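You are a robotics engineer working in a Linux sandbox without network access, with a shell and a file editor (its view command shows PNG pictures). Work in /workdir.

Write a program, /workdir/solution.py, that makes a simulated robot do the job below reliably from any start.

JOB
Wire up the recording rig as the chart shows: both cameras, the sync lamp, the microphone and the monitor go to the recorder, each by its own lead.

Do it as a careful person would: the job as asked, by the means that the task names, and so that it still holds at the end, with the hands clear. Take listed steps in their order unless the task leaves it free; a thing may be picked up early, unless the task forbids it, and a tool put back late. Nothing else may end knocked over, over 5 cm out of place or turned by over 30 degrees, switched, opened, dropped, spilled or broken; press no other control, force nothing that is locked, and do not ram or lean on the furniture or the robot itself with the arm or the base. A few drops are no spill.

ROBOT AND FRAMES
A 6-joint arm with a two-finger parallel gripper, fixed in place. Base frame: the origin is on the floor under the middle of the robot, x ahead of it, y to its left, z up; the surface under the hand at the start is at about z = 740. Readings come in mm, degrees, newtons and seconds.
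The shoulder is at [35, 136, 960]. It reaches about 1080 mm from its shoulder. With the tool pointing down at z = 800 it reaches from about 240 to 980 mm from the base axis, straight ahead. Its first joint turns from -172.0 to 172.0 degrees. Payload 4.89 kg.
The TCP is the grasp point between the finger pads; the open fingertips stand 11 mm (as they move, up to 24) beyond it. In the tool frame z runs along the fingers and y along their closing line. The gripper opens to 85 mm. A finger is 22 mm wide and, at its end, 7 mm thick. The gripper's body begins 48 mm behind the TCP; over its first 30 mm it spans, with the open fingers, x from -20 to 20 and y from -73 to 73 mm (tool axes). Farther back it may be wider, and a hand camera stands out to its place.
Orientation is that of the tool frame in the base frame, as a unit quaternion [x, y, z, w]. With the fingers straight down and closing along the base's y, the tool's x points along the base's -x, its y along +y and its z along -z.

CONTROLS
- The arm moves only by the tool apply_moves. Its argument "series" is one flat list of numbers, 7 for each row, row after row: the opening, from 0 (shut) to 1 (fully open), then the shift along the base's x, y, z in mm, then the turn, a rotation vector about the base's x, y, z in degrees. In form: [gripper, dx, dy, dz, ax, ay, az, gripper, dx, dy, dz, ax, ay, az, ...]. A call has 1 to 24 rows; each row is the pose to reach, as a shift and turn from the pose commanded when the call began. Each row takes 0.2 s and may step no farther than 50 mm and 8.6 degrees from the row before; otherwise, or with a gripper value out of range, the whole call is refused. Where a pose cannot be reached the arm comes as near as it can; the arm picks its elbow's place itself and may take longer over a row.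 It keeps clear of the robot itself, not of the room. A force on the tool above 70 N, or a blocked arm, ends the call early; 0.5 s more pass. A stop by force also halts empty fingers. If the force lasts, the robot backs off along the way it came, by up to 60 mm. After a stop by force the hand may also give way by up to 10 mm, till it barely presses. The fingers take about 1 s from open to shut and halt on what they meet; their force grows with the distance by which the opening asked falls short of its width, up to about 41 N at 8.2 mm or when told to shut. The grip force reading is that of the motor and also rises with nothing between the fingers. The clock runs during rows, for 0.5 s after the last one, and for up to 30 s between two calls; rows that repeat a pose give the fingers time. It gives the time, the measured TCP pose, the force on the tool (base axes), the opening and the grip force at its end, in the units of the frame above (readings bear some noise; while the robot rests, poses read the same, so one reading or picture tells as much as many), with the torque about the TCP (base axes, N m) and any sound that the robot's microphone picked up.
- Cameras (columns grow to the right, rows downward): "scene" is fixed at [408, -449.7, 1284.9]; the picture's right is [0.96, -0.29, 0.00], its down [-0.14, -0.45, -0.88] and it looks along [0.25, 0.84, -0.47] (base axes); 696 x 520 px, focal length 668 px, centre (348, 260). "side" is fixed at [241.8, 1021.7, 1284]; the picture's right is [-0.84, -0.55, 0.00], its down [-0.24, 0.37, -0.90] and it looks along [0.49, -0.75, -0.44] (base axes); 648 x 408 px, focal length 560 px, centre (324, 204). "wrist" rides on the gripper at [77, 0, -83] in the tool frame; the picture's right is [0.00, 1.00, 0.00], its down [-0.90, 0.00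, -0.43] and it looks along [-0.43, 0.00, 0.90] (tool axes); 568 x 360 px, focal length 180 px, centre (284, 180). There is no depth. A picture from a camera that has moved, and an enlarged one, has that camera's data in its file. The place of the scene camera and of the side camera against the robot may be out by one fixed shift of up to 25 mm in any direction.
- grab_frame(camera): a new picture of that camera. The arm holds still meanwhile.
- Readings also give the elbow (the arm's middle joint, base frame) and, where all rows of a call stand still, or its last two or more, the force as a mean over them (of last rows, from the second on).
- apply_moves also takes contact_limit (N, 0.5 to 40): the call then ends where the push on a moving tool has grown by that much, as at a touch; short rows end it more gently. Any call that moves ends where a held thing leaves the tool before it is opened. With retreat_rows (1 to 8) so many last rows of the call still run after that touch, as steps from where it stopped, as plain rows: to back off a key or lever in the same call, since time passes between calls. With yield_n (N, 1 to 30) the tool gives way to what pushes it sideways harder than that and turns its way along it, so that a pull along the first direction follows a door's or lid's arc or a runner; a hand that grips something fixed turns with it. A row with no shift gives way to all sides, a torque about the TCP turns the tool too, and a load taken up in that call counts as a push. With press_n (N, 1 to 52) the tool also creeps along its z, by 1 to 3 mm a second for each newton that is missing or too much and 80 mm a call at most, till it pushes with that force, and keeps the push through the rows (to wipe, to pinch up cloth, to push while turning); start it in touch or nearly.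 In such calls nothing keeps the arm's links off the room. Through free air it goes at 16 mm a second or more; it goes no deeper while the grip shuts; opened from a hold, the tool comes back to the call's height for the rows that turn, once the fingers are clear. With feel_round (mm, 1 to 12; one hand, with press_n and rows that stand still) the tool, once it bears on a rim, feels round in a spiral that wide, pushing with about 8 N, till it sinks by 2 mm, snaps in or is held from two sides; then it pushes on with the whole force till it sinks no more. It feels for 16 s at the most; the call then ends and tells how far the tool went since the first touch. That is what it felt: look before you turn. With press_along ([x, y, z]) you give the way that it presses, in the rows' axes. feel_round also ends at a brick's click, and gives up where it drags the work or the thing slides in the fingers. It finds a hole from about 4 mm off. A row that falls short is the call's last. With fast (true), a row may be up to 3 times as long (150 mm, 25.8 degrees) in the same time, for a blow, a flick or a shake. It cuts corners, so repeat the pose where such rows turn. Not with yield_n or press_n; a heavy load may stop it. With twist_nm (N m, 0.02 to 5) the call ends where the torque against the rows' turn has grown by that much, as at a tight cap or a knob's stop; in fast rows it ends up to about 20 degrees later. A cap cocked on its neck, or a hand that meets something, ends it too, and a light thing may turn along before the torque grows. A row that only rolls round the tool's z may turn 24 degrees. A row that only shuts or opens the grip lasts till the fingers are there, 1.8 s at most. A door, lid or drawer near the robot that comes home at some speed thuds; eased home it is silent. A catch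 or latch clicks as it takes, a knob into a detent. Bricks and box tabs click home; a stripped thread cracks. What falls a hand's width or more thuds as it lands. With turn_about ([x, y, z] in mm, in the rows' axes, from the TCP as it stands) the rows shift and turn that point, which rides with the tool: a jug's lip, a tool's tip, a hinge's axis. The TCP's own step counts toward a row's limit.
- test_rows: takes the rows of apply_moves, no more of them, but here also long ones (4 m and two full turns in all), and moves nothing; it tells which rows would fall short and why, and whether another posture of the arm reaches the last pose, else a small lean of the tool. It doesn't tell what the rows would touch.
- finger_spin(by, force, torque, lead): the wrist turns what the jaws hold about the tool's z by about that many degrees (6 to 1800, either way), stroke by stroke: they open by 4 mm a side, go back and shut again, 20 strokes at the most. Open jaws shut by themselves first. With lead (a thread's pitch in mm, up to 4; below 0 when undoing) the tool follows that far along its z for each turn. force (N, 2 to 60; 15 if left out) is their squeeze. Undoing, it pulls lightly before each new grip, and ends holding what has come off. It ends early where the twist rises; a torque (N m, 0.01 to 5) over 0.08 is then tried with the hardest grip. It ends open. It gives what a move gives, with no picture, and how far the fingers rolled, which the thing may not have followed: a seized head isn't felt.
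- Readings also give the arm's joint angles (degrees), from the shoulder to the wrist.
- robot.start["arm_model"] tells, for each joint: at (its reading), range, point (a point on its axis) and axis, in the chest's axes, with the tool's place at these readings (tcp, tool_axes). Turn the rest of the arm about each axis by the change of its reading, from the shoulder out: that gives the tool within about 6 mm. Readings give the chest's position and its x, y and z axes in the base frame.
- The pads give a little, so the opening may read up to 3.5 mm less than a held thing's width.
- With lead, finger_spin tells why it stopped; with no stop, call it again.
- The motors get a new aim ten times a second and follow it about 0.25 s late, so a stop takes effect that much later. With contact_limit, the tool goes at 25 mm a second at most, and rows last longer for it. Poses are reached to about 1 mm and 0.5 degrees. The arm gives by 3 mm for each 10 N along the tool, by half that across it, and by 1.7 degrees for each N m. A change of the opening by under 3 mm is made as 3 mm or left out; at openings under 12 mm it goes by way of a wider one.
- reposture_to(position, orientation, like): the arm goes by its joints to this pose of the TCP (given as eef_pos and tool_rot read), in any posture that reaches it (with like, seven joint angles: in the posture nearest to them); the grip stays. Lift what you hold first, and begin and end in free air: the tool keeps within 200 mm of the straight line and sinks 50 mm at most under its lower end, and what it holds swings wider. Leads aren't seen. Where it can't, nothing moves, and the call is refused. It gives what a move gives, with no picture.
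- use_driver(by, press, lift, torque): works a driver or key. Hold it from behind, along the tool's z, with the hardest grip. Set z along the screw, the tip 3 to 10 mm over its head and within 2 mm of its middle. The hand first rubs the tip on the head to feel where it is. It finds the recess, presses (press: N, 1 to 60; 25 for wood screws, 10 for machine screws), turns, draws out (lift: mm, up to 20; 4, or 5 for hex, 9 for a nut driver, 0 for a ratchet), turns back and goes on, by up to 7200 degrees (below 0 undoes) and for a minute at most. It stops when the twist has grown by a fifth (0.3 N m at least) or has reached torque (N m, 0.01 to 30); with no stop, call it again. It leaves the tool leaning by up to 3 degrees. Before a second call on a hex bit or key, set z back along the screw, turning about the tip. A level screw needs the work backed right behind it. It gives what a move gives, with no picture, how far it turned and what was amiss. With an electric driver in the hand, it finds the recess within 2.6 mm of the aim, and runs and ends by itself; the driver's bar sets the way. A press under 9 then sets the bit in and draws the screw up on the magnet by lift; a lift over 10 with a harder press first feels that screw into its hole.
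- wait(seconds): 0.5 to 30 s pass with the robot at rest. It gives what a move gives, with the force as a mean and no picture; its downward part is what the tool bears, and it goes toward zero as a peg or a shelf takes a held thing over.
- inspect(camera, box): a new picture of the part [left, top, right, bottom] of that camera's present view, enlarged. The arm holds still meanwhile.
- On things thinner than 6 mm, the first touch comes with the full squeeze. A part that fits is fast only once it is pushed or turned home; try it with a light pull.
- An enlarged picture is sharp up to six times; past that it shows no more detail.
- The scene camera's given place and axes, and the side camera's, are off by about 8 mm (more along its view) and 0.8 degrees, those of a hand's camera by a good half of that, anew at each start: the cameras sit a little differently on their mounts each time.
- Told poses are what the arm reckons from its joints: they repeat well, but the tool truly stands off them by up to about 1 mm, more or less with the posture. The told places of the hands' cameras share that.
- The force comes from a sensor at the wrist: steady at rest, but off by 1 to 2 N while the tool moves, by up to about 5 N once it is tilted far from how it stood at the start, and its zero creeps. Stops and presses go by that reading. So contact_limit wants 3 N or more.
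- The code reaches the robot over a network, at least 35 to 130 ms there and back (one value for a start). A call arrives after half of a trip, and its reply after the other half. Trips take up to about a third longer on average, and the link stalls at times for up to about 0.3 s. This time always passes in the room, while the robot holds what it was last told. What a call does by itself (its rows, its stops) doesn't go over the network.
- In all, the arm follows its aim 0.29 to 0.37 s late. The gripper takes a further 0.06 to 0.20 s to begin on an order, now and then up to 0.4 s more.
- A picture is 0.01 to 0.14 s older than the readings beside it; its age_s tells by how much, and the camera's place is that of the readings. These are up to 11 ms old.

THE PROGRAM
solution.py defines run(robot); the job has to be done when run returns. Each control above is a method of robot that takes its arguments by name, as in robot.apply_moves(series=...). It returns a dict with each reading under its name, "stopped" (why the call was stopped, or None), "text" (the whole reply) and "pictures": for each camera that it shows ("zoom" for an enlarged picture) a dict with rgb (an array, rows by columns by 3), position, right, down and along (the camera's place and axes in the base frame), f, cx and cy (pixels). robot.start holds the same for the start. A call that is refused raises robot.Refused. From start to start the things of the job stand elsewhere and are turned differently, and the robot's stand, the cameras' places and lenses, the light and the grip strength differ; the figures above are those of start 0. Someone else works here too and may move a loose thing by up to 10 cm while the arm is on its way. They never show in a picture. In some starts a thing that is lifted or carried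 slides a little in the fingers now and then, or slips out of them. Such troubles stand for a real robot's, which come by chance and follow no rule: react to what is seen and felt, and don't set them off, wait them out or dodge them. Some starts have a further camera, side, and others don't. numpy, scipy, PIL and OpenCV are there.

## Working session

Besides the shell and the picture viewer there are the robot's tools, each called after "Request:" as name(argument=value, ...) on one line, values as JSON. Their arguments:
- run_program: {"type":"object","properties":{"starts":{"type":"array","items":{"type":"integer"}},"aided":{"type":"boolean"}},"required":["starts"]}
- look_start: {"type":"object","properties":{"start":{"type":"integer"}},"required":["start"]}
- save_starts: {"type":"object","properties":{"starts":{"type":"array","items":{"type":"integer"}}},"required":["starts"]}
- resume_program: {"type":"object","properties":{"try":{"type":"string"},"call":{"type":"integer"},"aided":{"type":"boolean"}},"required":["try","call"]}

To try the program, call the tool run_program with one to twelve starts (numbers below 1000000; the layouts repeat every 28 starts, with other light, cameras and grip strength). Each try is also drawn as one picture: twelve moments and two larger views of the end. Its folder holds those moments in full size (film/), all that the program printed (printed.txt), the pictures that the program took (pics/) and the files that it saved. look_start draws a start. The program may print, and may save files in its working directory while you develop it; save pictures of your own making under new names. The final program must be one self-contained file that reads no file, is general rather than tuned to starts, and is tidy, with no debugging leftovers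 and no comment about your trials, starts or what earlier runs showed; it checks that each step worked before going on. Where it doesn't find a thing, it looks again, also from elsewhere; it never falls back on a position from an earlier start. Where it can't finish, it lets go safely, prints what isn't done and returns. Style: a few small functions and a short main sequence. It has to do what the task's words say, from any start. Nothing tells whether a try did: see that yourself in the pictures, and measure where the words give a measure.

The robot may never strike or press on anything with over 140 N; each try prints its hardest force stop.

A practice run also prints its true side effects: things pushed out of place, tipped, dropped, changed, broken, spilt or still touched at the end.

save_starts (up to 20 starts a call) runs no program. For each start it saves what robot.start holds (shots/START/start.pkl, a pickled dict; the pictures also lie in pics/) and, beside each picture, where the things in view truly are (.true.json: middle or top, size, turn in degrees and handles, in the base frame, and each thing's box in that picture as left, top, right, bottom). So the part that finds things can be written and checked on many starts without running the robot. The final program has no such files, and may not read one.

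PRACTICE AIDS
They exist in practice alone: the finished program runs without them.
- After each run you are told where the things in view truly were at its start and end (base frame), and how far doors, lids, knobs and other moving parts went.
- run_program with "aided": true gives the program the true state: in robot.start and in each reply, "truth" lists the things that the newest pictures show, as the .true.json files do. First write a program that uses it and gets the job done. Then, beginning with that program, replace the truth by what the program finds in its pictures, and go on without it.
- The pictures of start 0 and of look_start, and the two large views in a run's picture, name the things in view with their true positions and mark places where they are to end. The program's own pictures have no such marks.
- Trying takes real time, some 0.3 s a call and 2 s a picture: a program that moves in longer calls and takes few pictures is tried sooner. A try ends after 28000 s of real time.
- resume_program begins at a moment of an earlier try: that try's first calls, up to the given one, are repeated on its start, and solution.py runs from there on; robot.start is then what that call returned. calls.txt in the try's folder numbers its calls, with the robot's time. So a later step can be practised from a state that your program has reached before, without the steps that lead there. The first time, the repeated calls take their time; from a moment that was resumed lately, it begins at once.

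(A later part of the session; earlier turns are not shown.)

Request:
run_program(starts=[0,1,4,5,6,8,9,11,13,14,20,24], aided=true)

```text
start 0: the program ran to its end; ended at 1687 s after 746 calls; force stops 0; side effects: none; picture: runs/027_start0/film.png
truly, at the start (base frame, mm): blue lead middle [724.0, 35.0, 743.0]; blue plug middle [727.0, 183.0, 746.0], turned -9.0 degrees; blue plug middle [767.0, 177.0, 746.0], turned -9.0 degrees; orange lead middle [552.0, 484.0, 743.0]; orange plug middle [562.0, 337.0, 746.0], turned -168.0 degrees; orange plug middle [601.0, 346.0, 746.0], turned -168.0 degrees; red lead middle [690.0, 143.0, 743.0]; red plug middle [662.0, 274.0, 746.0], turned 29.0 degrees; red plug middle [697.0, 293.0, 746.0], turned 29.0 degrees; white lead middle [657.0, 560.0, 743.0]; white plug middle [610.0, 432.0, 746.0], turned 149.0 degrees; white plug middle [644.0, 412.0, 746.0], turned 149.0 degrees; yellow lead middle [711.0, 636.0, 743.0]; yellow plug middle [700.0, 488.0, 746.0], turned -177.0 degrees; yellow plug middle [740.0, 490.0, 746.0], turned -177.0 degrees
truly, at the end (base frame, mm): blue lead middle [673.0, 574.0, 756.0]; blue plug middle [787.0, 435.0, 782.0], turned -90.0 degrees; blue plug middle [787.0, 705.0, 782.0], turned -90.0 degrees; orange lead middle [671.0, 496.0, 757.0]; orange plug middle [785.0, 610.0, 782.0], turned -90.0 degrees; orange plug middle [785.0, 389.0, 782.0], turned -90.0 degrees; red lead middle [676.0, 438.0, 770.0]; red plug middle [787.0, 520.0, 782.0], turned 90.0 degrees; red plug middle [788.0, 343.0, 782.0], turned -90.0 degrees; white lead middle [651.0, 150.0, 755.0]; white plug middle [785.0, 75.0, 782.0], turned -92.0 degrees; white plug middle [785.0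, 251.0, 782.0], turned -90.0 degrees; yellow lead middle [682.0, 74.0, 763.0]; yellow plug middle [786.0, 205.0, 782.0], turned -90.0 degrees; yellow plug middle [787.0, -64.0, 782.0], turned -92.0 degrees
All ten plugs are home.

start 1: the program ran to its end; ended at 1626 s after 754 calls; force stops 0; side effects: none; picture: runs/027_start1/film.png
truly, at the start (base frame, mm): blue lead middle [536.0, 24.0, 743.0]; blue plug middle [562.0, 170.0, 746.0], turned -18.0 degrees; blue plug middle [600.0, 158.0, 746.0], turned -18.0 degrees; orange lead middle [392.0, 516.0, 743.0]; orange plug middle [377.0, 370.0, 746.0], turned -178.0 degrees; orange plug middle [417.0, 372.0, 746.0], turned -178.0 degrees; red lead middle [531.0, 202.0, 743.0]; red plug middle [514.0, 339.0, 746.0], turned 18.0 degrees; red plug middle [552.0, 351.0, 746.0], turned 18.0 degrees; white lead middle [488.0, 629.0, 743.0]; white plug middle [459.0, 486.0, 746.0], turned 172.0 degrees; white plug middle [499.0, 483.0, 746.0], turned 175.0 degrees; yellow lead middle [565.0, 628.0, 743.0]; yellow plug middle [563.0, 482.0, 746.0], turned -178.0 degrees; yellow plug middle [603.0, 483.0, 746.0], turned -170.0 degrees
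truly, at the end (base frame, mm): blue lead middle [509.0, 571.0, 757.0]; blue plug middle [637.0, 705.0, 782.0], turned -90.0 degrees; blue plug middle [637.0, 435.0, 782.0], turned -90.0 degrees; orange lead middle [521.0, 484.0, 756.0]; orange plug middle [636.0, 610.0, 782.0], turned -91.0 degrees; orange plug middle [636.0, 389.0, 782.0], turned -90.0 degrees; red lead middle [501.0, 456.0, 759.0]; red plug middle [638.0, 520.0, 782.0], turned -90.0 degrees; red plug middle [637.0, 343.0, 782.0], turned -91.0 degrees; white lead middle [499.0, 171.0, 757.0]; white plug middle [635.0, 75.0, 782.0], turned -89.0 degrees; white plug middle [635.0, 251.0, 782.0], turned -89.0 degrees; yellow lead middle [532.0, 69.0, 759.0]; yellow plug middle [636.0, 204.0, 782.0], turned -88.0 degrees; yellow plug middle [637.0, -65.0, 782.0], turned -90.0 degrees
All ten plugs are home.

start 4: the program ran to its end; ended at 2487 s after 1103 calls; force stops 0; side effects: none; picture: runs/027_start4/film.png
truly, at the start (base frame, mm): blue lead middle [584.0, 96.0, 743.0]; blue plug middle [547.0, 240.0, 746.0], turned 7.0 degrees; blue plug middle [586.0, 245.0, 746.0], turned 7.0 degrees; orange lead middle [447.0, 488.0, 743.0]; orange plug middle [429.0, 356.0, 746.0], turned 158.0 degrees; orange plug middle [467.0, 341.0, 746.0], turned 158.0 degrees; red lead middle [513.0, 230.0, 743.0]; red plug middle [563.0, 360.0, 746.0], turned -14.0 degrees; red plug middle [602.0, 351.0, 746.0], turned -14.0 degrees; white lead middle [412.0, 574.0, 743.0]; white plug middle [408.0, 427.0, 746.0], turned -174.0 degrees; white plug middle [448.0, 432.0, 746.0], turned -174.0 degrees; yellow lead middle [613.0, 579.0, 743.0]; yellow plug middle [551.0, 457.0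, 746.0], turned 142.0 degrees; yellow plug middle [582.0, 432.0, 746.0], turned 142.0 degrees
truly, at the end (base frame, mm): blue lead middle [509.0, 622.0, 756.0]; blue plug middle [637.0, 755.0, 782.0], turned -89.0 degrees; blue plug middle [637.0, 485.0, 782.0], turned -91.0 degrees; orange lead middle [507.0, 527.0, 755.0]; orange plug middle [635.0, 439.0, 782.0], turned -91.0 degrees; orange plug middle [636.0, 660.0, 782.0], turned -90.0 degrees; red lead middle [527.0, 500.0, 761.0]; red plug middle [638.0, 393.0, 782.0], turned -89.0 degrees; red plug middle [638.0, 570.0, 782.0], turned -90.0 degrees; white lead middle [499.0, 216.0, 755.0]; white plug middle [635.0, 125.0, 782.0], turned -91.0 degrees; white plug middle [635.0, 301.0, 782.0], turned -90.0 degrees; yellow lead middle [522.0, 122.0, 771.0]; yellow plug middle [637.0, 255.0, 782.0], turned -90.0 degrees; yellow plug middle [636.0, -15.0, 782.0], turned 89.0 degrees
red lead: the plug does not enter MIC
All ten plugs are home.

start 5: the program ran to its end; ended at 1954 s after 894 calls; force stops 0; side effects: none; picture: runs/027_start5/film.png
truly, at the start (base frame, mm): blue lead middle [616.0, 76.0, 743.0]; blue plug middle [589.0, 222.0, 746.0], turned 3.0 degrees; blue plug middle [629.0, 224.0, 746.0], turned 3.0 degrees; orange lead middle [531.0, 499.0, 743.0]; orange plug middle [525.0, 353.0, 746.0], turned -175.0 degrees; orange plug middle [565.0, 357.0, 746.0], turned -175.0 degrees; red lead middle [460.0, 54.0, 743.0]; red plug middle [510.0, 194.0, 746.0], turned -27.0 degrees; red plug middle [546.0, 176.0, 746.0], turned -27.0 degrees; white lead middle [459.0, 541.0, 743.0]; white plug middle [449.0, 395.0, 746.0], turned -176.0 degrees; white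 plug middle [489.0, 398.0, 746.0], turned -176.0 degrees; yellow lead middle [654.0, 474.0, 743.0]; yellow plug middle [609.0, 337.0, 746.0], turned 160.0 degrees; yellow plug middle [647.0, 323.0, 746.0], turned 160.0 degrees
truly, at the end (base frame, mm): blue lead middle [560.0, 571.0, 754.0]; blue plug middle [687.0, 705.0, 782.0], turned -90.0 degrees; blue plug middle [687.0, 435.0, 782.0], turned -90.0 degrees; orange lead middle [576.0, 482.0, 757.0]; orange plug middle [685.0, 610.0, 782.0], turned -90.0 degrees; orange plug middle [686.0, 389.0, 782.0], turned -90.0 degrees; red lead middle [585.0, 440.0, 772.0]; red plug middle [688.0, 343.0, 782.0], turned 90.0 degrees; red plug middle [688.0, 520.0, 782.0], turned -90.0 degrees; white lead middle [550.0, 150.0, 761.0]; white plug middle [685.0, 250.0, 782.0], turned -88.0 degrees; white plug middle [685.0, 75.0, 782.0], turned 90.0 degrees; yellow lead middle [571.0, 67.0, 771.0]; yellow plug middle [686.0, 204.0, 782.0], turned -88.0 degrees; yellow plug middle [687.0, -65.0, 782.0], turned 90.0 degrees
white lead: the plug does not lie where and as it seemed to
All ten plugs are home.

start 6: the program ran to its end; ended at 2220 s after 972 calls; force stops 0; side effects: none; picture: runs/027_start6/film.png
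truly, at the start (base frame, mm): blue lead middle [662.0, 111.0, 744.0]; blue plug middle [616.0, 246.0, 746.0], turned 22.0 degrees; blue plug middle [653.0, 261.0, 746.0], turned 22.0 degrees; orange lead middle [557.0, 501.0, 743.0]; orange plug middle [557.0, 355.0, 746.0], turned -175.0 degrees; orange plug middle [597.0, 359.0, 746.0], turned -171.0 degrees; red lead middle [612.0, 98.0, 743.0]; red plug middle [523.0, 218.0, 746.0], turned 29.0 degrees; red plug middle [558.0, 237.0, 746.0], turned 29.0 degrees; white lead middle [471.0, 514.0, 743.0]; white plug middle [447.0, 369.0, 746.0], turned 170.0 degrees; white plug middle [487.0, 369.0, 746.0], turned -175.0 degrees; yellow lead middle [630.0, 588.0, 743.0]; yellow plug middle [627.0, 440.0, 746.0], turned -173.0 degrees; yellow plug middle [667.0, 444.0, 746.0], turned -173.0 degrees
truly, at the end (base frame, mm): blue lead middle [558.0, 628.0, 759.0]; blue plug middle [687.0, 755.0, 782.0], turned -89.0 degrees; blue plug middle [687.0, 485.0, 782.0], turned -90.0 degrees; orange lead middle [552.0, 552.0, 758.0]; orange plug middle [685.0, 439.0, 782.0], turned -90.0 degrees; orange plug middle [685.0, 660.0, 782.0], turned -90.0 degrees; red lead middle [551.0, 501.0, 757.0]; red plug middle [687.0, 570.0, 782.0], turned -90.0 degrees; red plug middle [687.0, 393.0, 782.0], turned -90.0 degrees; white lead middle [653.0, 168.0, 787.0]; white plug middle [685.0, 301.0, 782.0], turned -88.0 degrees; white plug middle [685.0, 125.0, 782.0], turned 90.0 degrees; yellow lead middle [580.0, 121.0, 760.0]; yellow plug middle [686.0, 254.0, 782.0], turned -87.0 degrees; yellow plug middle [686.0, -14.0, 782.0], turned -91.0 degrees
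white lead: the plug does not lie where and as it seemed to
white lead: the plug does not lie where and as it seemed to
All ten plugs are home.

start 8: the program crashed; ended at 2709 s after 1243 calls; force stops 0; side effects: rr red lead is still touched; picture: runs/027_start8/film.png
truly, at the start (base frame, mm): blue lead middle [671.0, 69.0, 743.0]; blue plug middle [677.0, 218.0, 746.0], turned -10.0 degrees; blue plug middle [716.0, 211.0, 746.0], turned -10.0 degrees; orange lead middle [620.0, 447.0, 747.0]; orange plug middle [571.0, 311.0, 746.0], turned 172.0 degrees; orange plug middle [611.0, 305.0, 746.0], turned 172.0 degrees; red lead middle [571.0, -18.0, 743.0]; red plug middle [642.0, 114.0, 746.0], turned -36.0 degrees; red plug middle [674.0, 89.0, 747.0], turned -37.0 degrees; white lead middle [586.0, 529.0, 743.0]; white plug middle [592.0, 383.0, 746.0], turned -170.0 degrees; white plug middle [631.0, 390.0, 746.0], turned -170.0 degrees; yellow lead middle [756.0, 493.0, 743.0]; yellow plug middle [730.0, 347.0, 746.0], turned 178.0 degrees; yellow plug middle [770.0, 346.0, 746.0], turned 178.0 degrees
truly, at the end (base frame, mm): blue lead middle [659.0, 522.0, 759.0]; blue plug middle [787.0, 655.0, 782.0], turned -89.0 degrees; blue plug middle [787.0, 385.0, 782.0], turned -90.0 degrees; orange lead middle [654.0, 438.0, 755.0]; orange plug middle [786.0, 560.0, 782.0], turned -89.0 degrees; orange plug middle [785.0, 339.0, 782.0], turned 90.0 degrees; red lead middle [807.0, -257.0, 743.0]; red plug middle [569.0, -211.0, 747.0], turned 96.0 degrees; red plug middle [1051.0, -233.0, 747.0], turned -83.0 degrees; white lead middle [649.0, 125.0, 756.0]; white plug middle [785.0, 25.0, 782.0], turned -91.0 degrees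; white plug middle [784.0, 201.0, 782.0], turned -90.0 degrees; yellow lead middle [592.0, 96.0, 750.0]; yellow plug middle [614.0, -84.0, 749.0], turned -127.0 degrees; yellow plug middle [787.0, 155.0, 782.0], turned -90.0 degrees; white star plate middle [695.0, -585.0, 744.0], turned -85.0 degrees
yellow lead: the plug does not lie where and as it seemed to
yellow lead: the plug does not lie where and as it seemed to
yellow lead: the fingers did not close on the plug alone
yellow lead: the plug does not lie where and as it seemed to
Traceback (most recent call last):
  File "solution.py", line 1074, in run
    fresh_run(robot)
    ~~~~~~~~~^^^^^^^
  File "solution.py", line 1008, in run
    wire(hand, rig, record)
    ~~~~^^^^^^^^^^^^^^^^^^^
  File "solution.py", line 983, in wire
    advance(hand, rig, survey, lead, blocked, record)
    ~~~~~~~^^^^^^^^^^^^^^^^^^^^^^^^^^^^^^^^^^^^^^^^^^
  File "solution.py", line 971, in advance
    put_aside(hand, rig, survey, lead, drop, blocked)
    ~~~~~~~~~^^^^^^^^^^^^^^^^^^^^^^^^^^^^^^^^^^^^^^^^
  File "solution.py", line 938, in put_aside
    drape(hand, rig, first, heading + 5, drop)
    ~~~~~^^^^^^^^^^^^^^^^^^^^^^^^^^^^^^^^^^^^^
  File "solution.py", line 681, in drape
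    hand.go(here + 15 * UP, contact_limit=6)
    ~~~~~~~^^^^^^^^^^^^^^^^^^^^^^^^^^^^^^^^^
  File "solution.py", line 202, in go
    if not self.move(*goal, **options):
           ~~~~~~~~~^^^^^^^^^^^^^^^^^^
  File "solution.py", line 197, in move
    if not self.send(rows + 2 * rows[-1:], **options):
           ~~~~~~~~~^^^^^^^^^^^^^^^^^^^^^^^^^^^^^^^^^
  File "solution.py", line 184, in send
    self.reply = self.robot.apply_moves(series=series, **options)
                 ~~~~~~~~~~~~~~~~~~~~~~^^^^^^^^^^^^^^^^^^^^^^^^^^
  File "solution.py", line 1049, in f
    if time.time() - s.t0 > LIMIT: log('TIME LIMIT'); raise Done
                                                      ^^^^^^^^^^
<run_path>.Done

start 9: the program ran to its end; ended at 1746 s after 766 calls; force stops 0; side effects: none; picture: runs/027_start9/film.png
truly, at the start (base frame, mm): blue lead middle [595.0, 185.0, 743.0]; blue plug middle [564.0, 326.0, 746.0], turned 14.0 degrees; blue plug middle [603.0, 335.0, 746.0], turned 14.0 degrees; orange lead middle [380.0, 530.0, 743.0]; orange plug middle [446.0, 399.0, 746.0], turned -145.0 degrees; orange plug middle [479.0, 422.0, 746.0], turned -145.0 degrees; red lead middle [528.0, 314.0, 743.0]; red plug middle [558.0, 426.0, 746.0], turned 22.0 degrees; red plug middle [595.0, 441.0, 746.0], turned 22.0 degrees; white lead middle [487.0, 684.0, 743.0]; white plug middle [447.0, 544.0, 746.0], turned 172.0 degrees; white plug middle [486.0, 538.0, 746.0], turned 172.0 degrees; yellow lead middle [606.0, 698.0, 743.0]; yellow plug middle [580.0, 552.0, 746.0], turned 178.0 degrees; yellow plug middle [620.0, 550.0, 746.0], turned 178.0 degrees
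truly, at the end (base frame, mm): blue lead middle [527.0, 690.0, 757.0]; blue plug middle [637.0, 535.0, 782.0], turned -90.0 degrees; blue plug middle [637.0, 805.0, 782.0], turned -90.0 degrees; orange lead middle [525.0, 613.0, 757.0]; orange plug middle [635.0, 710.0, 782.0], turned -90.0 degrees; orange plug middle [635.0, 489.0, 782.0], turned -90.0 degrees; red lead middle [550.0, 565.0, 767.0]; red plug middle [638.0, 620.0, 782.0], turned 90.0 degrees; red plug middle [637.0, 443.0, 782.0], turned -90.0 degrees; white lead middle [498.0, 260.0, 756.0]; white plug middle [635.0, 175.0, 782.0], turned -91.0 degrees; white plug middle [635.0, 351.0, 782.0], turned -91.0 degrees; yellow lead middle [508.0, 168.0, 761.0]; yellow plug middle [637.0, 35.0, 782.0], turned -91.0 degrees; yellow plug middle [637.0, 305.0, 782.0], turned -90.0 degrees
All ten plugs are home.

start 11: the program ran to its end; ended at 1721 s after 760 calls; force stops 0; side effects: none; picture: runs/027_start11/film.png
truly, at the start (base frame, mm): blue lead middle [626.0, 129.0, 743.0]; blue plug middle [588.0, 263.0, 746.0], turned 24.0 degrees; blue plug middle [624.0, 280.0, 746.0], turned 24.0 degrees; orange lead middle [422.0, 586.0, 743.0]; orange plug middle [425.0, 440.0, 746.0], turned -171.0 degrees; orange plug middle [464.0, 446.0, 746.0], turned -171.0 degrees; red lead middle [423.0, 122.0, 743.0]; red plug middle [459.0, 267.0, 746.0], turned -22.0 degrees; red plug middle [496.0, 252.0, 746.0], turned -22.0 degrees; white lead middle [509.0, 553.0, 743.0]; white plug middle [560.0, 424.0, 746.0], turned -163.0 degrees; white plug middle [598.0, 435.0, 746.0], turned -163.0 degrees; yellow lead middle [595.0, 704.0, 743.0]; yellow plug middle [523.0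, 574.0, 746.0], turned 159.0 degrees; yellow plug middle [560.0, 560.0, 746.0], turned 159.0 degrees
truly, at the end (base frame, mm): blue lead middle [526.0, 690.0, 759.0]; blue plug middle [637.0, 535.0, 782.0], turned -90.0 degrees; blue plug middle [637.0, 805.0, 782.0], turned -90.0 degrees; orange lead middle [510.0, 589.0, 775.0]; orange plug middle [635.0, 710.0, 782.0], turned -89.0 degrees; orange plug middle [635.0, 489.0, 782.0], turned 90.0 degrees; red lead middle [499.0, 551.0, 759.0]; red plug middle [637.0, 620.0, 782.0], turned -90.0 degrees; red plug middle [638.0, 443.0, 782.0], turned -91.0 degrees; white lead middle [557.0, 225.0, 757.0]; white plug middle [635.0, 351.0, 782.0], turned -90.0 degrees; white plug middle [635.0, 175.0, 782.0], turned -89.0 degrees; yellow lead middle [513.0, 155.0, 759.0]; yellow plug middle [637.0, 35.0, 782.0], turned -90.0 degrees; yellow plug middle [637.0, 305.0, 782.0], turned -89.0 degrees
All ten plugs are home.

start 13: the program ran to its end; ended at 1414 s after 675 calls; force stops 0; side effects: none; picture: runs/027_start13/film.png
truly, at the start (base frame, mm): blue lead middle [538.0, 166.0, 743.0]; blue plug middle [540.0, 314.0, 746.0], turned -8.0 degrees; blue plug middle [580.0, 308.0, 746.0], turned -8.0 degrees; orange lead middle [333.0, 658.0, 727.0]; orange plug middle [364.0, 518.0, 746.0], turned -155.0 degrees; orange plug middle [401.0, 534.0, 746.0], turned -156.0 degrees; red lead middle [428.0, 200.0, 743.0]; red plug middle [424.0, 349.0, 746.0], turned -6.0 degrees; red plug middle [464.0, 344.0, 746.0], turned -6.0 degrees; white lead middle [574.0, 532.0, 743.0]; white plug middle [547.0, 388.0, 746.0], turned 178.0 degrees; white plug middle [587.0, 387.0,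 746.0], turned 177.0 degrees; yellow lead middle [574.0, 676.0, 743.0]; yellow plug middle [520.0, 531.0, 746.0], turned 169.0 degrees; yellow plug middle [565.0, 534.0, 746.0], turned 162.0 degrees
truly, at the end (base frame, mm): blue lead middle [510.0, 627.0, 758.0]; blue plug middle [638.0, 755.0, 782.0], turned -90.0 degrees; blue plug middle [637.0, 485.0, 782.0], turned -90.0 degrees; orange lead middle [505.0, 544.0, 766.0]; orange plug middle [635.0, 660.0, 782.0], turned -82.0 degrees; orange plug middle [635.0, 439.0, 783.0], turned 90.0 degrees; red lead middle [507.0, 478.0, 766.0]; red plug middle [638.0, 393.0, 782.0], turned -89.0 degrees; red plug middle [638.0, 570.0, 782.0], turned -90.0 degrees; white lead middle [497.0, 216.0, 757.0]; white plug middle [635.0, 125.0, 782.0], turned -91.0 degrees; white plug middle [635.0, 301.0, 782.0], turned -90.0 degrees; yellow lead middle [508.0, 123.0, 756.0]; yellow plug middle [637.0, -15.0, 782.0], turned -90.0 degrees; yellow plug middle [637.0, 255.0, 782.0], turned -90.0 degrees
All ten plugs are home.

start 14: the program ran to its end; ended at 2135 s after 987 calls; force stops 0; side effects: none; picture: runs/027_start14/film.png
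truly, at the start (base frame, mm): blue lead middle [655.0, 63.0, 744.0]; blue plug middle [604.0, 196.0, 746.0], turned 23.0 degrees; blue plug middle [641.0, 212.0, 746.0], turned 23.0 degrees; orange lead middle [608.0, 517.0, 747.0]; orange plug middle [525.0, 397.0, 746.0], turned 155.0 degrees; orange plug middle [561.0, 380.0, 746.0], turned 155.0 degrees; red lead middle [615.0, 112.0, 743.0]; red plug middle [518.0, 225.0, 746.0], turned 33.0 degrees; red plug middle [552.0, 247.0, 746.0], turned 33.0 degrees; white lead middle [459.0, 676.0, 743.0]; white plug middle [513.0, 539.0, 746.0], turned -151.0 degrees; white plug middle [548.0, 559.0, 746.0], turned -151.0 degrees; yellow lead middle [605.0, 673.0, 743.0]; yellow plug middle [617.0, 525.0, 746.0], turned -168.0 degrees; yellow plug middle [656.0, 533.0, 746.0], turned -168.0 degrees
truly, at the end (base frame, mm): blue lead middle [565.0, 612.0, 762.0]; blue plug middle [687.0, 485.0, 782.0], turned 90.0 degrees; blue plug middle [687.0, 755.0, 782.0], turned -90.0 degrees; orange lead middle [552.0, 556.0, 756.0]; orange plug middle [686.0, 439.0, 782.0], turned -90.0 degrees; orange plug middle [685.0, 660.0, 782.0], turned -89.0 degrees; red lead middle [551.0, 500.0, 762.0]; red plug middle [688.0, 393.0, 782.0], turned -90.0 degrees; red plug middle [688.0, 570.0, 782.0], turned 90.0 degrees; white lead middle [595.0, 290.0, 768.0]; white plug middle [685.0, 302.0, 782.0], turned 87.0 degrees; white plug middle [684.0, 127.0, 782.0], turned 86.0 degrees; yellow lead middle [583.0, 124.0, 768.0]; yellow plug middle [687.0, 255.0, 782.0], turned -90.0 degrees; yellow plug middle [687.0, -15.0, 782.0], turned -90.0 degrees
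blue lead: something lies under the fingers
All ten plugs are home.

start 20: the program ran to its end; ended at 1994 s after 919 calls; force stops 0; side effects: none; picture: runs/027_start20/film.png
truly, at the start (base frame, mm): blue lead middle [560.0, 93.0, 743.0]; blue plug middle [564.0, 241.0, 746.0], turned -9.0 degrees; blue plug middle [603.0, 235.0, 746.0], turned -9.0 degrees; orange lead middle [412.0, 510.0, 743.0]; orange plug middle [448.0, 369.0, 746.0], turned -161.0 degrees; orange plug middle [486.0, 382.0, 746.0], turned -161.0 degrees; red lead middle [401.0, 105.0, 743.0]; red plug middle [470.0, 238.0, 746.0], turned -35.0 degrees; red plug middle [503.0, 215.0, 746.0], turned -35.0 degrees; white lead middle [463.0, 673.0, 743.0]; white plug middle [440.0, 529.0, 746.0], turned 179.0 degrees; white plug middle [480.0, 528.0, 746.0], turned 179.0 degrees; yellow lead middle [589.0, 532.0, 743.0]; yellow plug middle [541.0, 392.0, 746.0], turned 169.0 degrees; yellow plug middle [580.0, 384.0, 746.0], turned 169.0 degrees
truly, at the end (base frame, mm): blue lead middle [522.0, 621.0, 774.0]; blue plug middle [637.0, 485.0, 782.0], turned 90.0 degrees; blue plug middle [637.0, 755.0, 782.0], turned -90.0 degrees; orange lead middle [502.0, 547.0, 756.0]; orange plug middle [635.0, 439.0, 782.0], turned -90.0 degrees; orange plug middle [635.0, 660.0, 782.0], turned -90.0 degrees; red lead middle [529.0, 475.0, 769.0]; red plug middle [638.0, 570.0, 782.0], turned 90.0 degrees; red plug middle [638.0, 393.0, 782.0], turned -90.0 degrees; white lead middle [502.0, 202.0, 758.0]; white plug middle [635.0, 301.0, 782.0], turned -90.0 degrees; white plug middle [635.0, 125.0, 782.0], turned 90.0 degrees; yellow lead middle [531.0, 123.0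, 762.0]; yellow plug middle [637.0, 255.0, 782.0], turned -89.0 degrees; yellow plug middle [637.0, -14.0, 782.0], turned -91.0 degrees
All ten plugs are home.

start 24: the program ran to its end; ended at 1690 s after 760 calls; force stops 0; side effects: none; picture: runs/027_start24/film.png
truly, at the start (base frame, mm): blue lead middle [606.0, -20.0, 743.0]; blue plug middle [581.0, 122.0, 746.0], turned 11.0 degrees; blue plug middle [621.0, 129.0, 746.0], turned 11.0 degrees; orange lead middle [437.0, 424.0, 743.0]; orange plug middle [494.0, 288.0, 746.0], turned -154.0 degrees; orange plug middle [527.0, 311.0, 746.0], turned -150.0 degrees; red lead middle [418.0, 22.0, 743.0]; red plug middle [452.0, 167.0, 746.0], turned -21.0 degrees; red plug middle [490.0, 153.0, 746.0], turned -21.0 degrees; white lead middle [394.0, 462.0, 745.0]; white plug middle [396.0, 322.0, 746.0], turned -167.0 degrees; white plug middle [423.0, 314.0, 746.0], turned -175.0 degrees; yellow lead middle [576.0, 556.0, 743.0]; yellow plug middle [537.0, 413.0, 746.0], turned 173.0 degrees; yellow plug middle [577.0, 408.0, 746.0], turned 173.0 degrees
truly, at the end (base frame, mm): blue lead middle [518.0, 517.0, 764.0]; blue plug middle [637.0, 385.0, 782.0], turned 90.0 degrees; blue plug middle [637.0, 655.0, 782.0], turned -90.0 degrees; orange lead middle [525.0, 445.0, 757.0]; orange plug middle [635.0, 560.0, 782.0], turned -90.0 degrees; orange plug middle [635.0, 339.0, 783.0], turned -90.0 degrees; red lead middle [497.0, 395.0, 762.0]; red plug middle [638.0, 470.0, 782.0], turned -90.0 degrees; red plug middle [637.0, 293.0, 782.0], turned -90.0 degrees; white lead middle [527.0, 115.0, 769.0]; white plug middle [635.0, 201.0, 782.0], turned -91.0 degrees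; white plug middle [634.0, 25.0, 782.0], turned 89.0 degrees; yellow lead middle [509.0, 19.0, 757.0]; yellow plug middle [637.0, -115.0, 782.0], turned -91.0 degrees; yellow plug middle [637.0, 155.0, 782.0], turned -90.0 degrees
All ten plugs are home.
```

```bash
cd /workdir; ls; ls runs | tail -15; python3 lg.py 027_start8 | grep -v "^ seen" | cut -c1-200 | tail -120
```

```text
arm.py
ba.py
base.py
calib.py
dev.py
ed.py
final.py
geo.py
lg.py
lg.sh
lib.py
lib0.py
log.txt
mk.sh
montage.py
off.py
pics
reach.py
rigs.pkl
rigs.py
runs
shots
solution.py
src
src_v2
src_v3
src_v4
src_v5
src_v6
start0
t_cov.py
t_drag.py
t_ext.py
t_fit.py
t_held.py
t_j.py
t_lay.py
t_like.py
t_m.py
t_off.py
t_r.py
t_reach.py
t_refit.py
t_side.py
t_stop.py
t_u.py
t_v.py
t_w.py
tidy.py
v
v.png
v1.png
v2.png
024_start41
025_start24
026_start52
027_start0
027_start1
027_start11
027_start13
027_start14
027_start20
027_start24
027_start4
027_start5
027_start6
027_start8
027_start9
 look 0.53 [69.3 69.8 6.5] [-91 0 0]
 look 0.5 [69.2 70.1 6.5] [-91 0 0]
 cord at [67.5 144.2 5] 89 70
 lanes -500 -543 False [202 -286 0] [201 167 0] | hang ? | hang ? | draped at [202 -286 0] 0
yellow ['black camera', 'CAM 2'] t 540.1 map05
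 look 0.82 [208.3 247.7 6.5] [99 0 0] | refit 0.65 [208.2 247.5 6.6] [97 7 1]
 short 0.7 | grip 16.1 | hang ? | hang ? | draped at [189 -385 0] 0
 FORCED MISS
 lanes -500 -543 False [150 -314 0] [198 159 0] | hang ? | hang ? | draped at [150 -314 0] 0
yellow ['black camera', 'CAM 2'] t 703.8 map06
 look 0.82 [167.9 -293.6 6.5] [-73 0 0] | refit 0.66 [168.4 -293.2 6] [-73 0 0]
 short 0.0 | grip 16.1 | hang ? | hang ? | draped at [201 -384 0] 90 | held 0.52 [0.1 1.3 0.7] [0.6 0.1 0] | push..5.5:13(2) 1.9:8(1)S
 free [yellow] {}
yellow ['black camera'] t 828.8 map07
 look 0.43 [190.7 -360.4 6.5] [-33 0 0]
 look 0.42 [193.1 -362.5 8] [-36 0 0]
 look 0.27 [78.5 -119.6 8] [-172 0 0]
 EVENT 855.0 [746.7, 156.2, 801.5] heard: pop
 unplugged CAM 2 16.1 True | held 0.56 [-3.2 0.8 0] [0.1 1.1 0.2] | hang ? | hang ? | draped at [202 -293 0] 45 | held 0.58 [0.5 0.4 0.4] [0.1 0.1 0.1] | push..6.6:14(2) 3.3:7(1)S
 free [yellow] {}
yellow ['black camera'] t 958.0 map08
 look 0.42 [194.9 -267.6 6.5] [-17 0 0]
 look 0.3 [276.1 -57.8 6.5] [-167 0 0]
 EVENT 980.1 [745.8, 156.4, 802.6] heard: pop
 unplugged CAM 2 16.1 True | held 0.54 [-2 0.9 0.1] [0.1 0.1 0.1] | hang ? | hang ? | draped at [184 -385 0] 0 | held 0.57 [0.5 0.1 0.2] [0.3 0.2 0.1] | push..5.9:14(1) 2.2:8(1)S
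 free [yellow] {}
yellow ['black camera'] t 1085.7 map09
 look 0.36 [196.8 -363.4 6.5] [146 0 0]
 look 0.37 [175.5 -380.7 8] [-34 0 0]
 look 0.45 [175.4 -380.7 8] [-34 0 0]
 EVENT 1111.0 [746.1, 156.2, 802.1] heard: pop
 unplugged CAM 2 16.1 True | held 0.53 [-1.9 1 0.3] [0.1 0.2 0.1] | hang ? | hang ? | draped at [190 -385 0] 0 | held 0.57 [0.1 0.1 0.3] [0.3 0.1 0.1] | push..6.3:12(1) 3.2:8(1)S
 free [yellow] {}
yellow ['black camera'] t 1215.2 map10
 look 0.34 [200.4 -370.9 6.5] [151 0 0]
 look 0.47 [177.8 -386.7 8] [-31 0 0]
 look 0.29 [80.1 -122.2 8] [-168 0 0]
 EVENT 1241.2 [746.5, 156.3, 801.5] heard: pop
 unplugged CAM 2 16.1 True | held 0.55 [-3.6 1 0.4] [0.1 0.4 0.1] | hang ? | hang ? | draped at [200 -322 0] 90 | held 0.58 [0.1 0.2 0.8] [0.2 0.2 0] | push..6.2:13(2) 3.3:9(1)S
 free [yellow] {}
yellow ['black camera'] t 1344.4 map11
 look 0.41 [190.3 -299 6.5] [-21 0 0]
 look 0.23 [306 -151.1 6.5] [89 0 0]
 look 0.8 [191.7 -299.5 8] [-23 0 0]
 tools [(257, -43, np.True_, True), (347, -46, np.True_, True), (452, -48, np.True_, True), (148, -36, np.True_, True), (359, -3, np.True_, True), (286, -3, np.True_, True), (184, -6, np.True_, False)
 turn over [155 -385 9] [0.1 4 56] | refit 0.76 [192.1 -299.3 8.2] [-23 0 -1]
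 short 0.3 | grip 13.3
 lowered [0.3 0.7 2.1]
 free [yellow] {}
yellow ['black camera'] t 1403.0 map12
 look 0.71 [153 -382.1 6.5] [-5 0 0] | refit 0.23 [151.8 -383.4 8.8] [-7 -11 13]
 FAILED the plug does not lie where and as it seemed to None [176.8 -380.1 61.2]
 free [yellow] {}
yellow ['black camera'] t 1444.5 map13
 EVENT 1461.0 [746.5, 156.1, 801.9] heard: pop
 unplugged CAM 2 16.1 True | held 0.56 [-2.7 1.1 0.2] [0.1 0.1 0.1] | hang ? | hang ? | draped at [190 -315 0] 45 | held 0.55 [0 0.1 0.6] [0.3 0.1 0.1] | push..5.8:15(3) 1.9:8(1)S
 free [yellow] {}
yellow ['black camera'] t 1561.5 map14
 look 0.43 [208.4 -281.8 6.5] [167 0 0]
 look 0.8 [182.6 -289.4 8] [-18 0 0]
 tools [(403, -2, np.True_, True), (329, -2, np.True_, True), (229, -5, np.True_, False), (472, -9, np.True_, True), (298, -45, np.True_, True), (388, -49, np.True_, True), (497, -51, np.True_, True),
 turn over [200 -377 9] [0.1 4 -56] | refit 0.75 [182.7 -289.1 8.2] [-19 -1 -2]
 short 0.6 | grip 13.3
 lowered [0.6 0.8 2.1]
 free [yellow] {}
yellow ['black camera'] t 1615.4 map15
 look 0.76 [200.1 -388.6 6.5] [-24 0 0] | refit 0.27 [200.5 -389.1 9.4] [-25 -6 4]
 FAILED the plug does not lie where and as it seemed to None [221.9 -378.8 61.6]
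 free [yellow] {}
yellow ['black camera'] t 1657.8 map16
 look 0.29 [260.9 -338.4 6.5] [117 0 0]
 look 0.39 [200.9 -388.8 8] [-24 0 0]
 look 0.28 [53.1 -119.5 8] [0 0 0]
 EVENT 1684.1 [746.2, 155.9, 801.5] heard: pop
 unplugged CAM 2 16.1 True | held 0.55 [-1.9 1.3 0.3] [0.2 0 0.1] | hang ? | hang ? | draped at [150 -345 0] 0 | held 0.59 [0.6 0.1 0] [0.5 0.3 0] | push..6.0:14(1) 2.4:8(1)S
 free [yellow] {}
yellow ['black camera'] t 1789.6 map17
 look 0.77 [139.8 -342.8 6.5] [-17 0 0] | refit 0.42 [139.8 -342.6 10.2] [-17 -6 -7]
 short 0.0 | grip 13.3
 FAILED the fingers did not close on the plug alone None [162 -335.3 30.1]
 free [yellow] {}
yellow ['black camera'] t 1839.6 map18
 look 0.29 [251.3 -119.4 6.5] [26 0 0]
 EVENT 1858.5 [746.7, 155.7, 802.1] heard: pop
 unplugged CAM 2 16.1 True | held 0.55 [-3 1.1 0.1] [0.1 0.4 0.1] | hang ? | hang ? | draped at [190 -385 0] 0 | held 0.58 [0.2 0.1 0.2] [0.5 -3.1 0.1] | push..6.1:14(2) 2.4:9(0)S
 free [yellow] {}
yellow ['black camera'] t 1963.4 map19
 look 0.7 [180.6 -368.8 6.5] [-32 0 0] | refit 0.39 [180.8 -368.4 10.7] [-30 -5 -12]
 FAILED the plug does not lie where and as it seemed to None [200.5 -355.7 60.9]
white ['monitor', 'SCREEN'] t 2005.8 map20
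 look 0.83 [159.9 -217.9 6.5] [-100 0 0] | refit 0.71 [160.3 -217.2 6.4] [-100 0 1]
 short 0.2 | grip 20.1 | hang ? | hang ? | draped at [158 -294 0] 0 | held 0.64 [0.6 1.9 0.3] [1.7 -1.6 0] | push..5.2:11(1) 2.0:9(1)S
 free [white] {}
white ['monitor'] t 2126.2 map21
 look 0.83 [155.4 -283 6.5] [-47 0 0] | refit 0.73 [155.3 -282.8 6] [-46 7 -1]
 short 0.9 | grip 20.1 | held 0.56 [0.1 2.5 3.3] [2.9 0.9 0] | push 10.0:4(0) 10.0:7(2) 9.8:14(1)
 feel False 4.7 [-8.6 0.5 1.4] t: 2179.4
 free [white] {}
white ['monitor'] t 2207.0 map22
 look 0.82 [12 -246.7 6.5] [-8 0 0] | refit 0.66 [12.2 -246.3 6.6] [-8 7 0]
 short 0.0 | grip 20.1 | held 0.57 [0.1 1.7 0.5] [0.7 8.3 0.1] | push..4.5:14(2) 1.0:9(1)S
orange ['sync lamp', 'SYNC'] t 2277.4 map23
 look 0.8 [249.2 -530.8 6.5] [179 0 0] | refit 0.71 [248.8 -530.3 6.9] [179 0 0]
 short 0.4 | grip 12.7 | hang ? | hang ? | draped at [190 0 0] 0 | held 0.59 [0.1 0.9 0.4] [0.3 0.4 0] | push..4.6:15(2) 0.8:8(2)S
 free [orange] {}
orange ['SYNC'] t 2408.6 map24
 look 0.84 [209.5 8 6.5] [-96 0 0] | refit 0.71 [209.5 8.4 5.9] [-96 -1 0]
 short 0.5 | grip 12.7 | held 0.64 [0.9 0.7 0.1] [0.2 -1.2 0] | push..3.8:14(2) 0.7:8(1)S
blue ['white camera', 'CAM 1'] t 2478.3 map25
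 look 0.78 [-253.3 -531.6 6.5] [8 0 0] | refit 0.68 [-254.3 -531.4 5.3] [8 0 -1]
 short 0.5 | grip 16.1 | hang ? | hang ? | draped at [201 11 0] 0 | held 0.64 [1.2 1 0.1] [0 0.4 0] | push..2.3:15(2) -1.7:8(1)S
 free [blue] {}
blue ['CAM 1'] t 2615.5 map26
 look 0.83 [198.6 26.8 6.5] [-73 0 0] | refit 0.69 [198 26.5 5.3] [-74 -1 0]
 short 0.6 | grip 16.1 | held 0.64 [1.6 1 0.3] [0 0.1 0] | push..2.6:15(1) -1.5:8(2)S
red ['microphone', 'MIC'] t 2693.1 map27
 DENIED
 cord at [175.6 -477.6 5] -178 69
 lanes -455 -543 True [153 -293 0] [200 8 0]
TIME LIMIT
```

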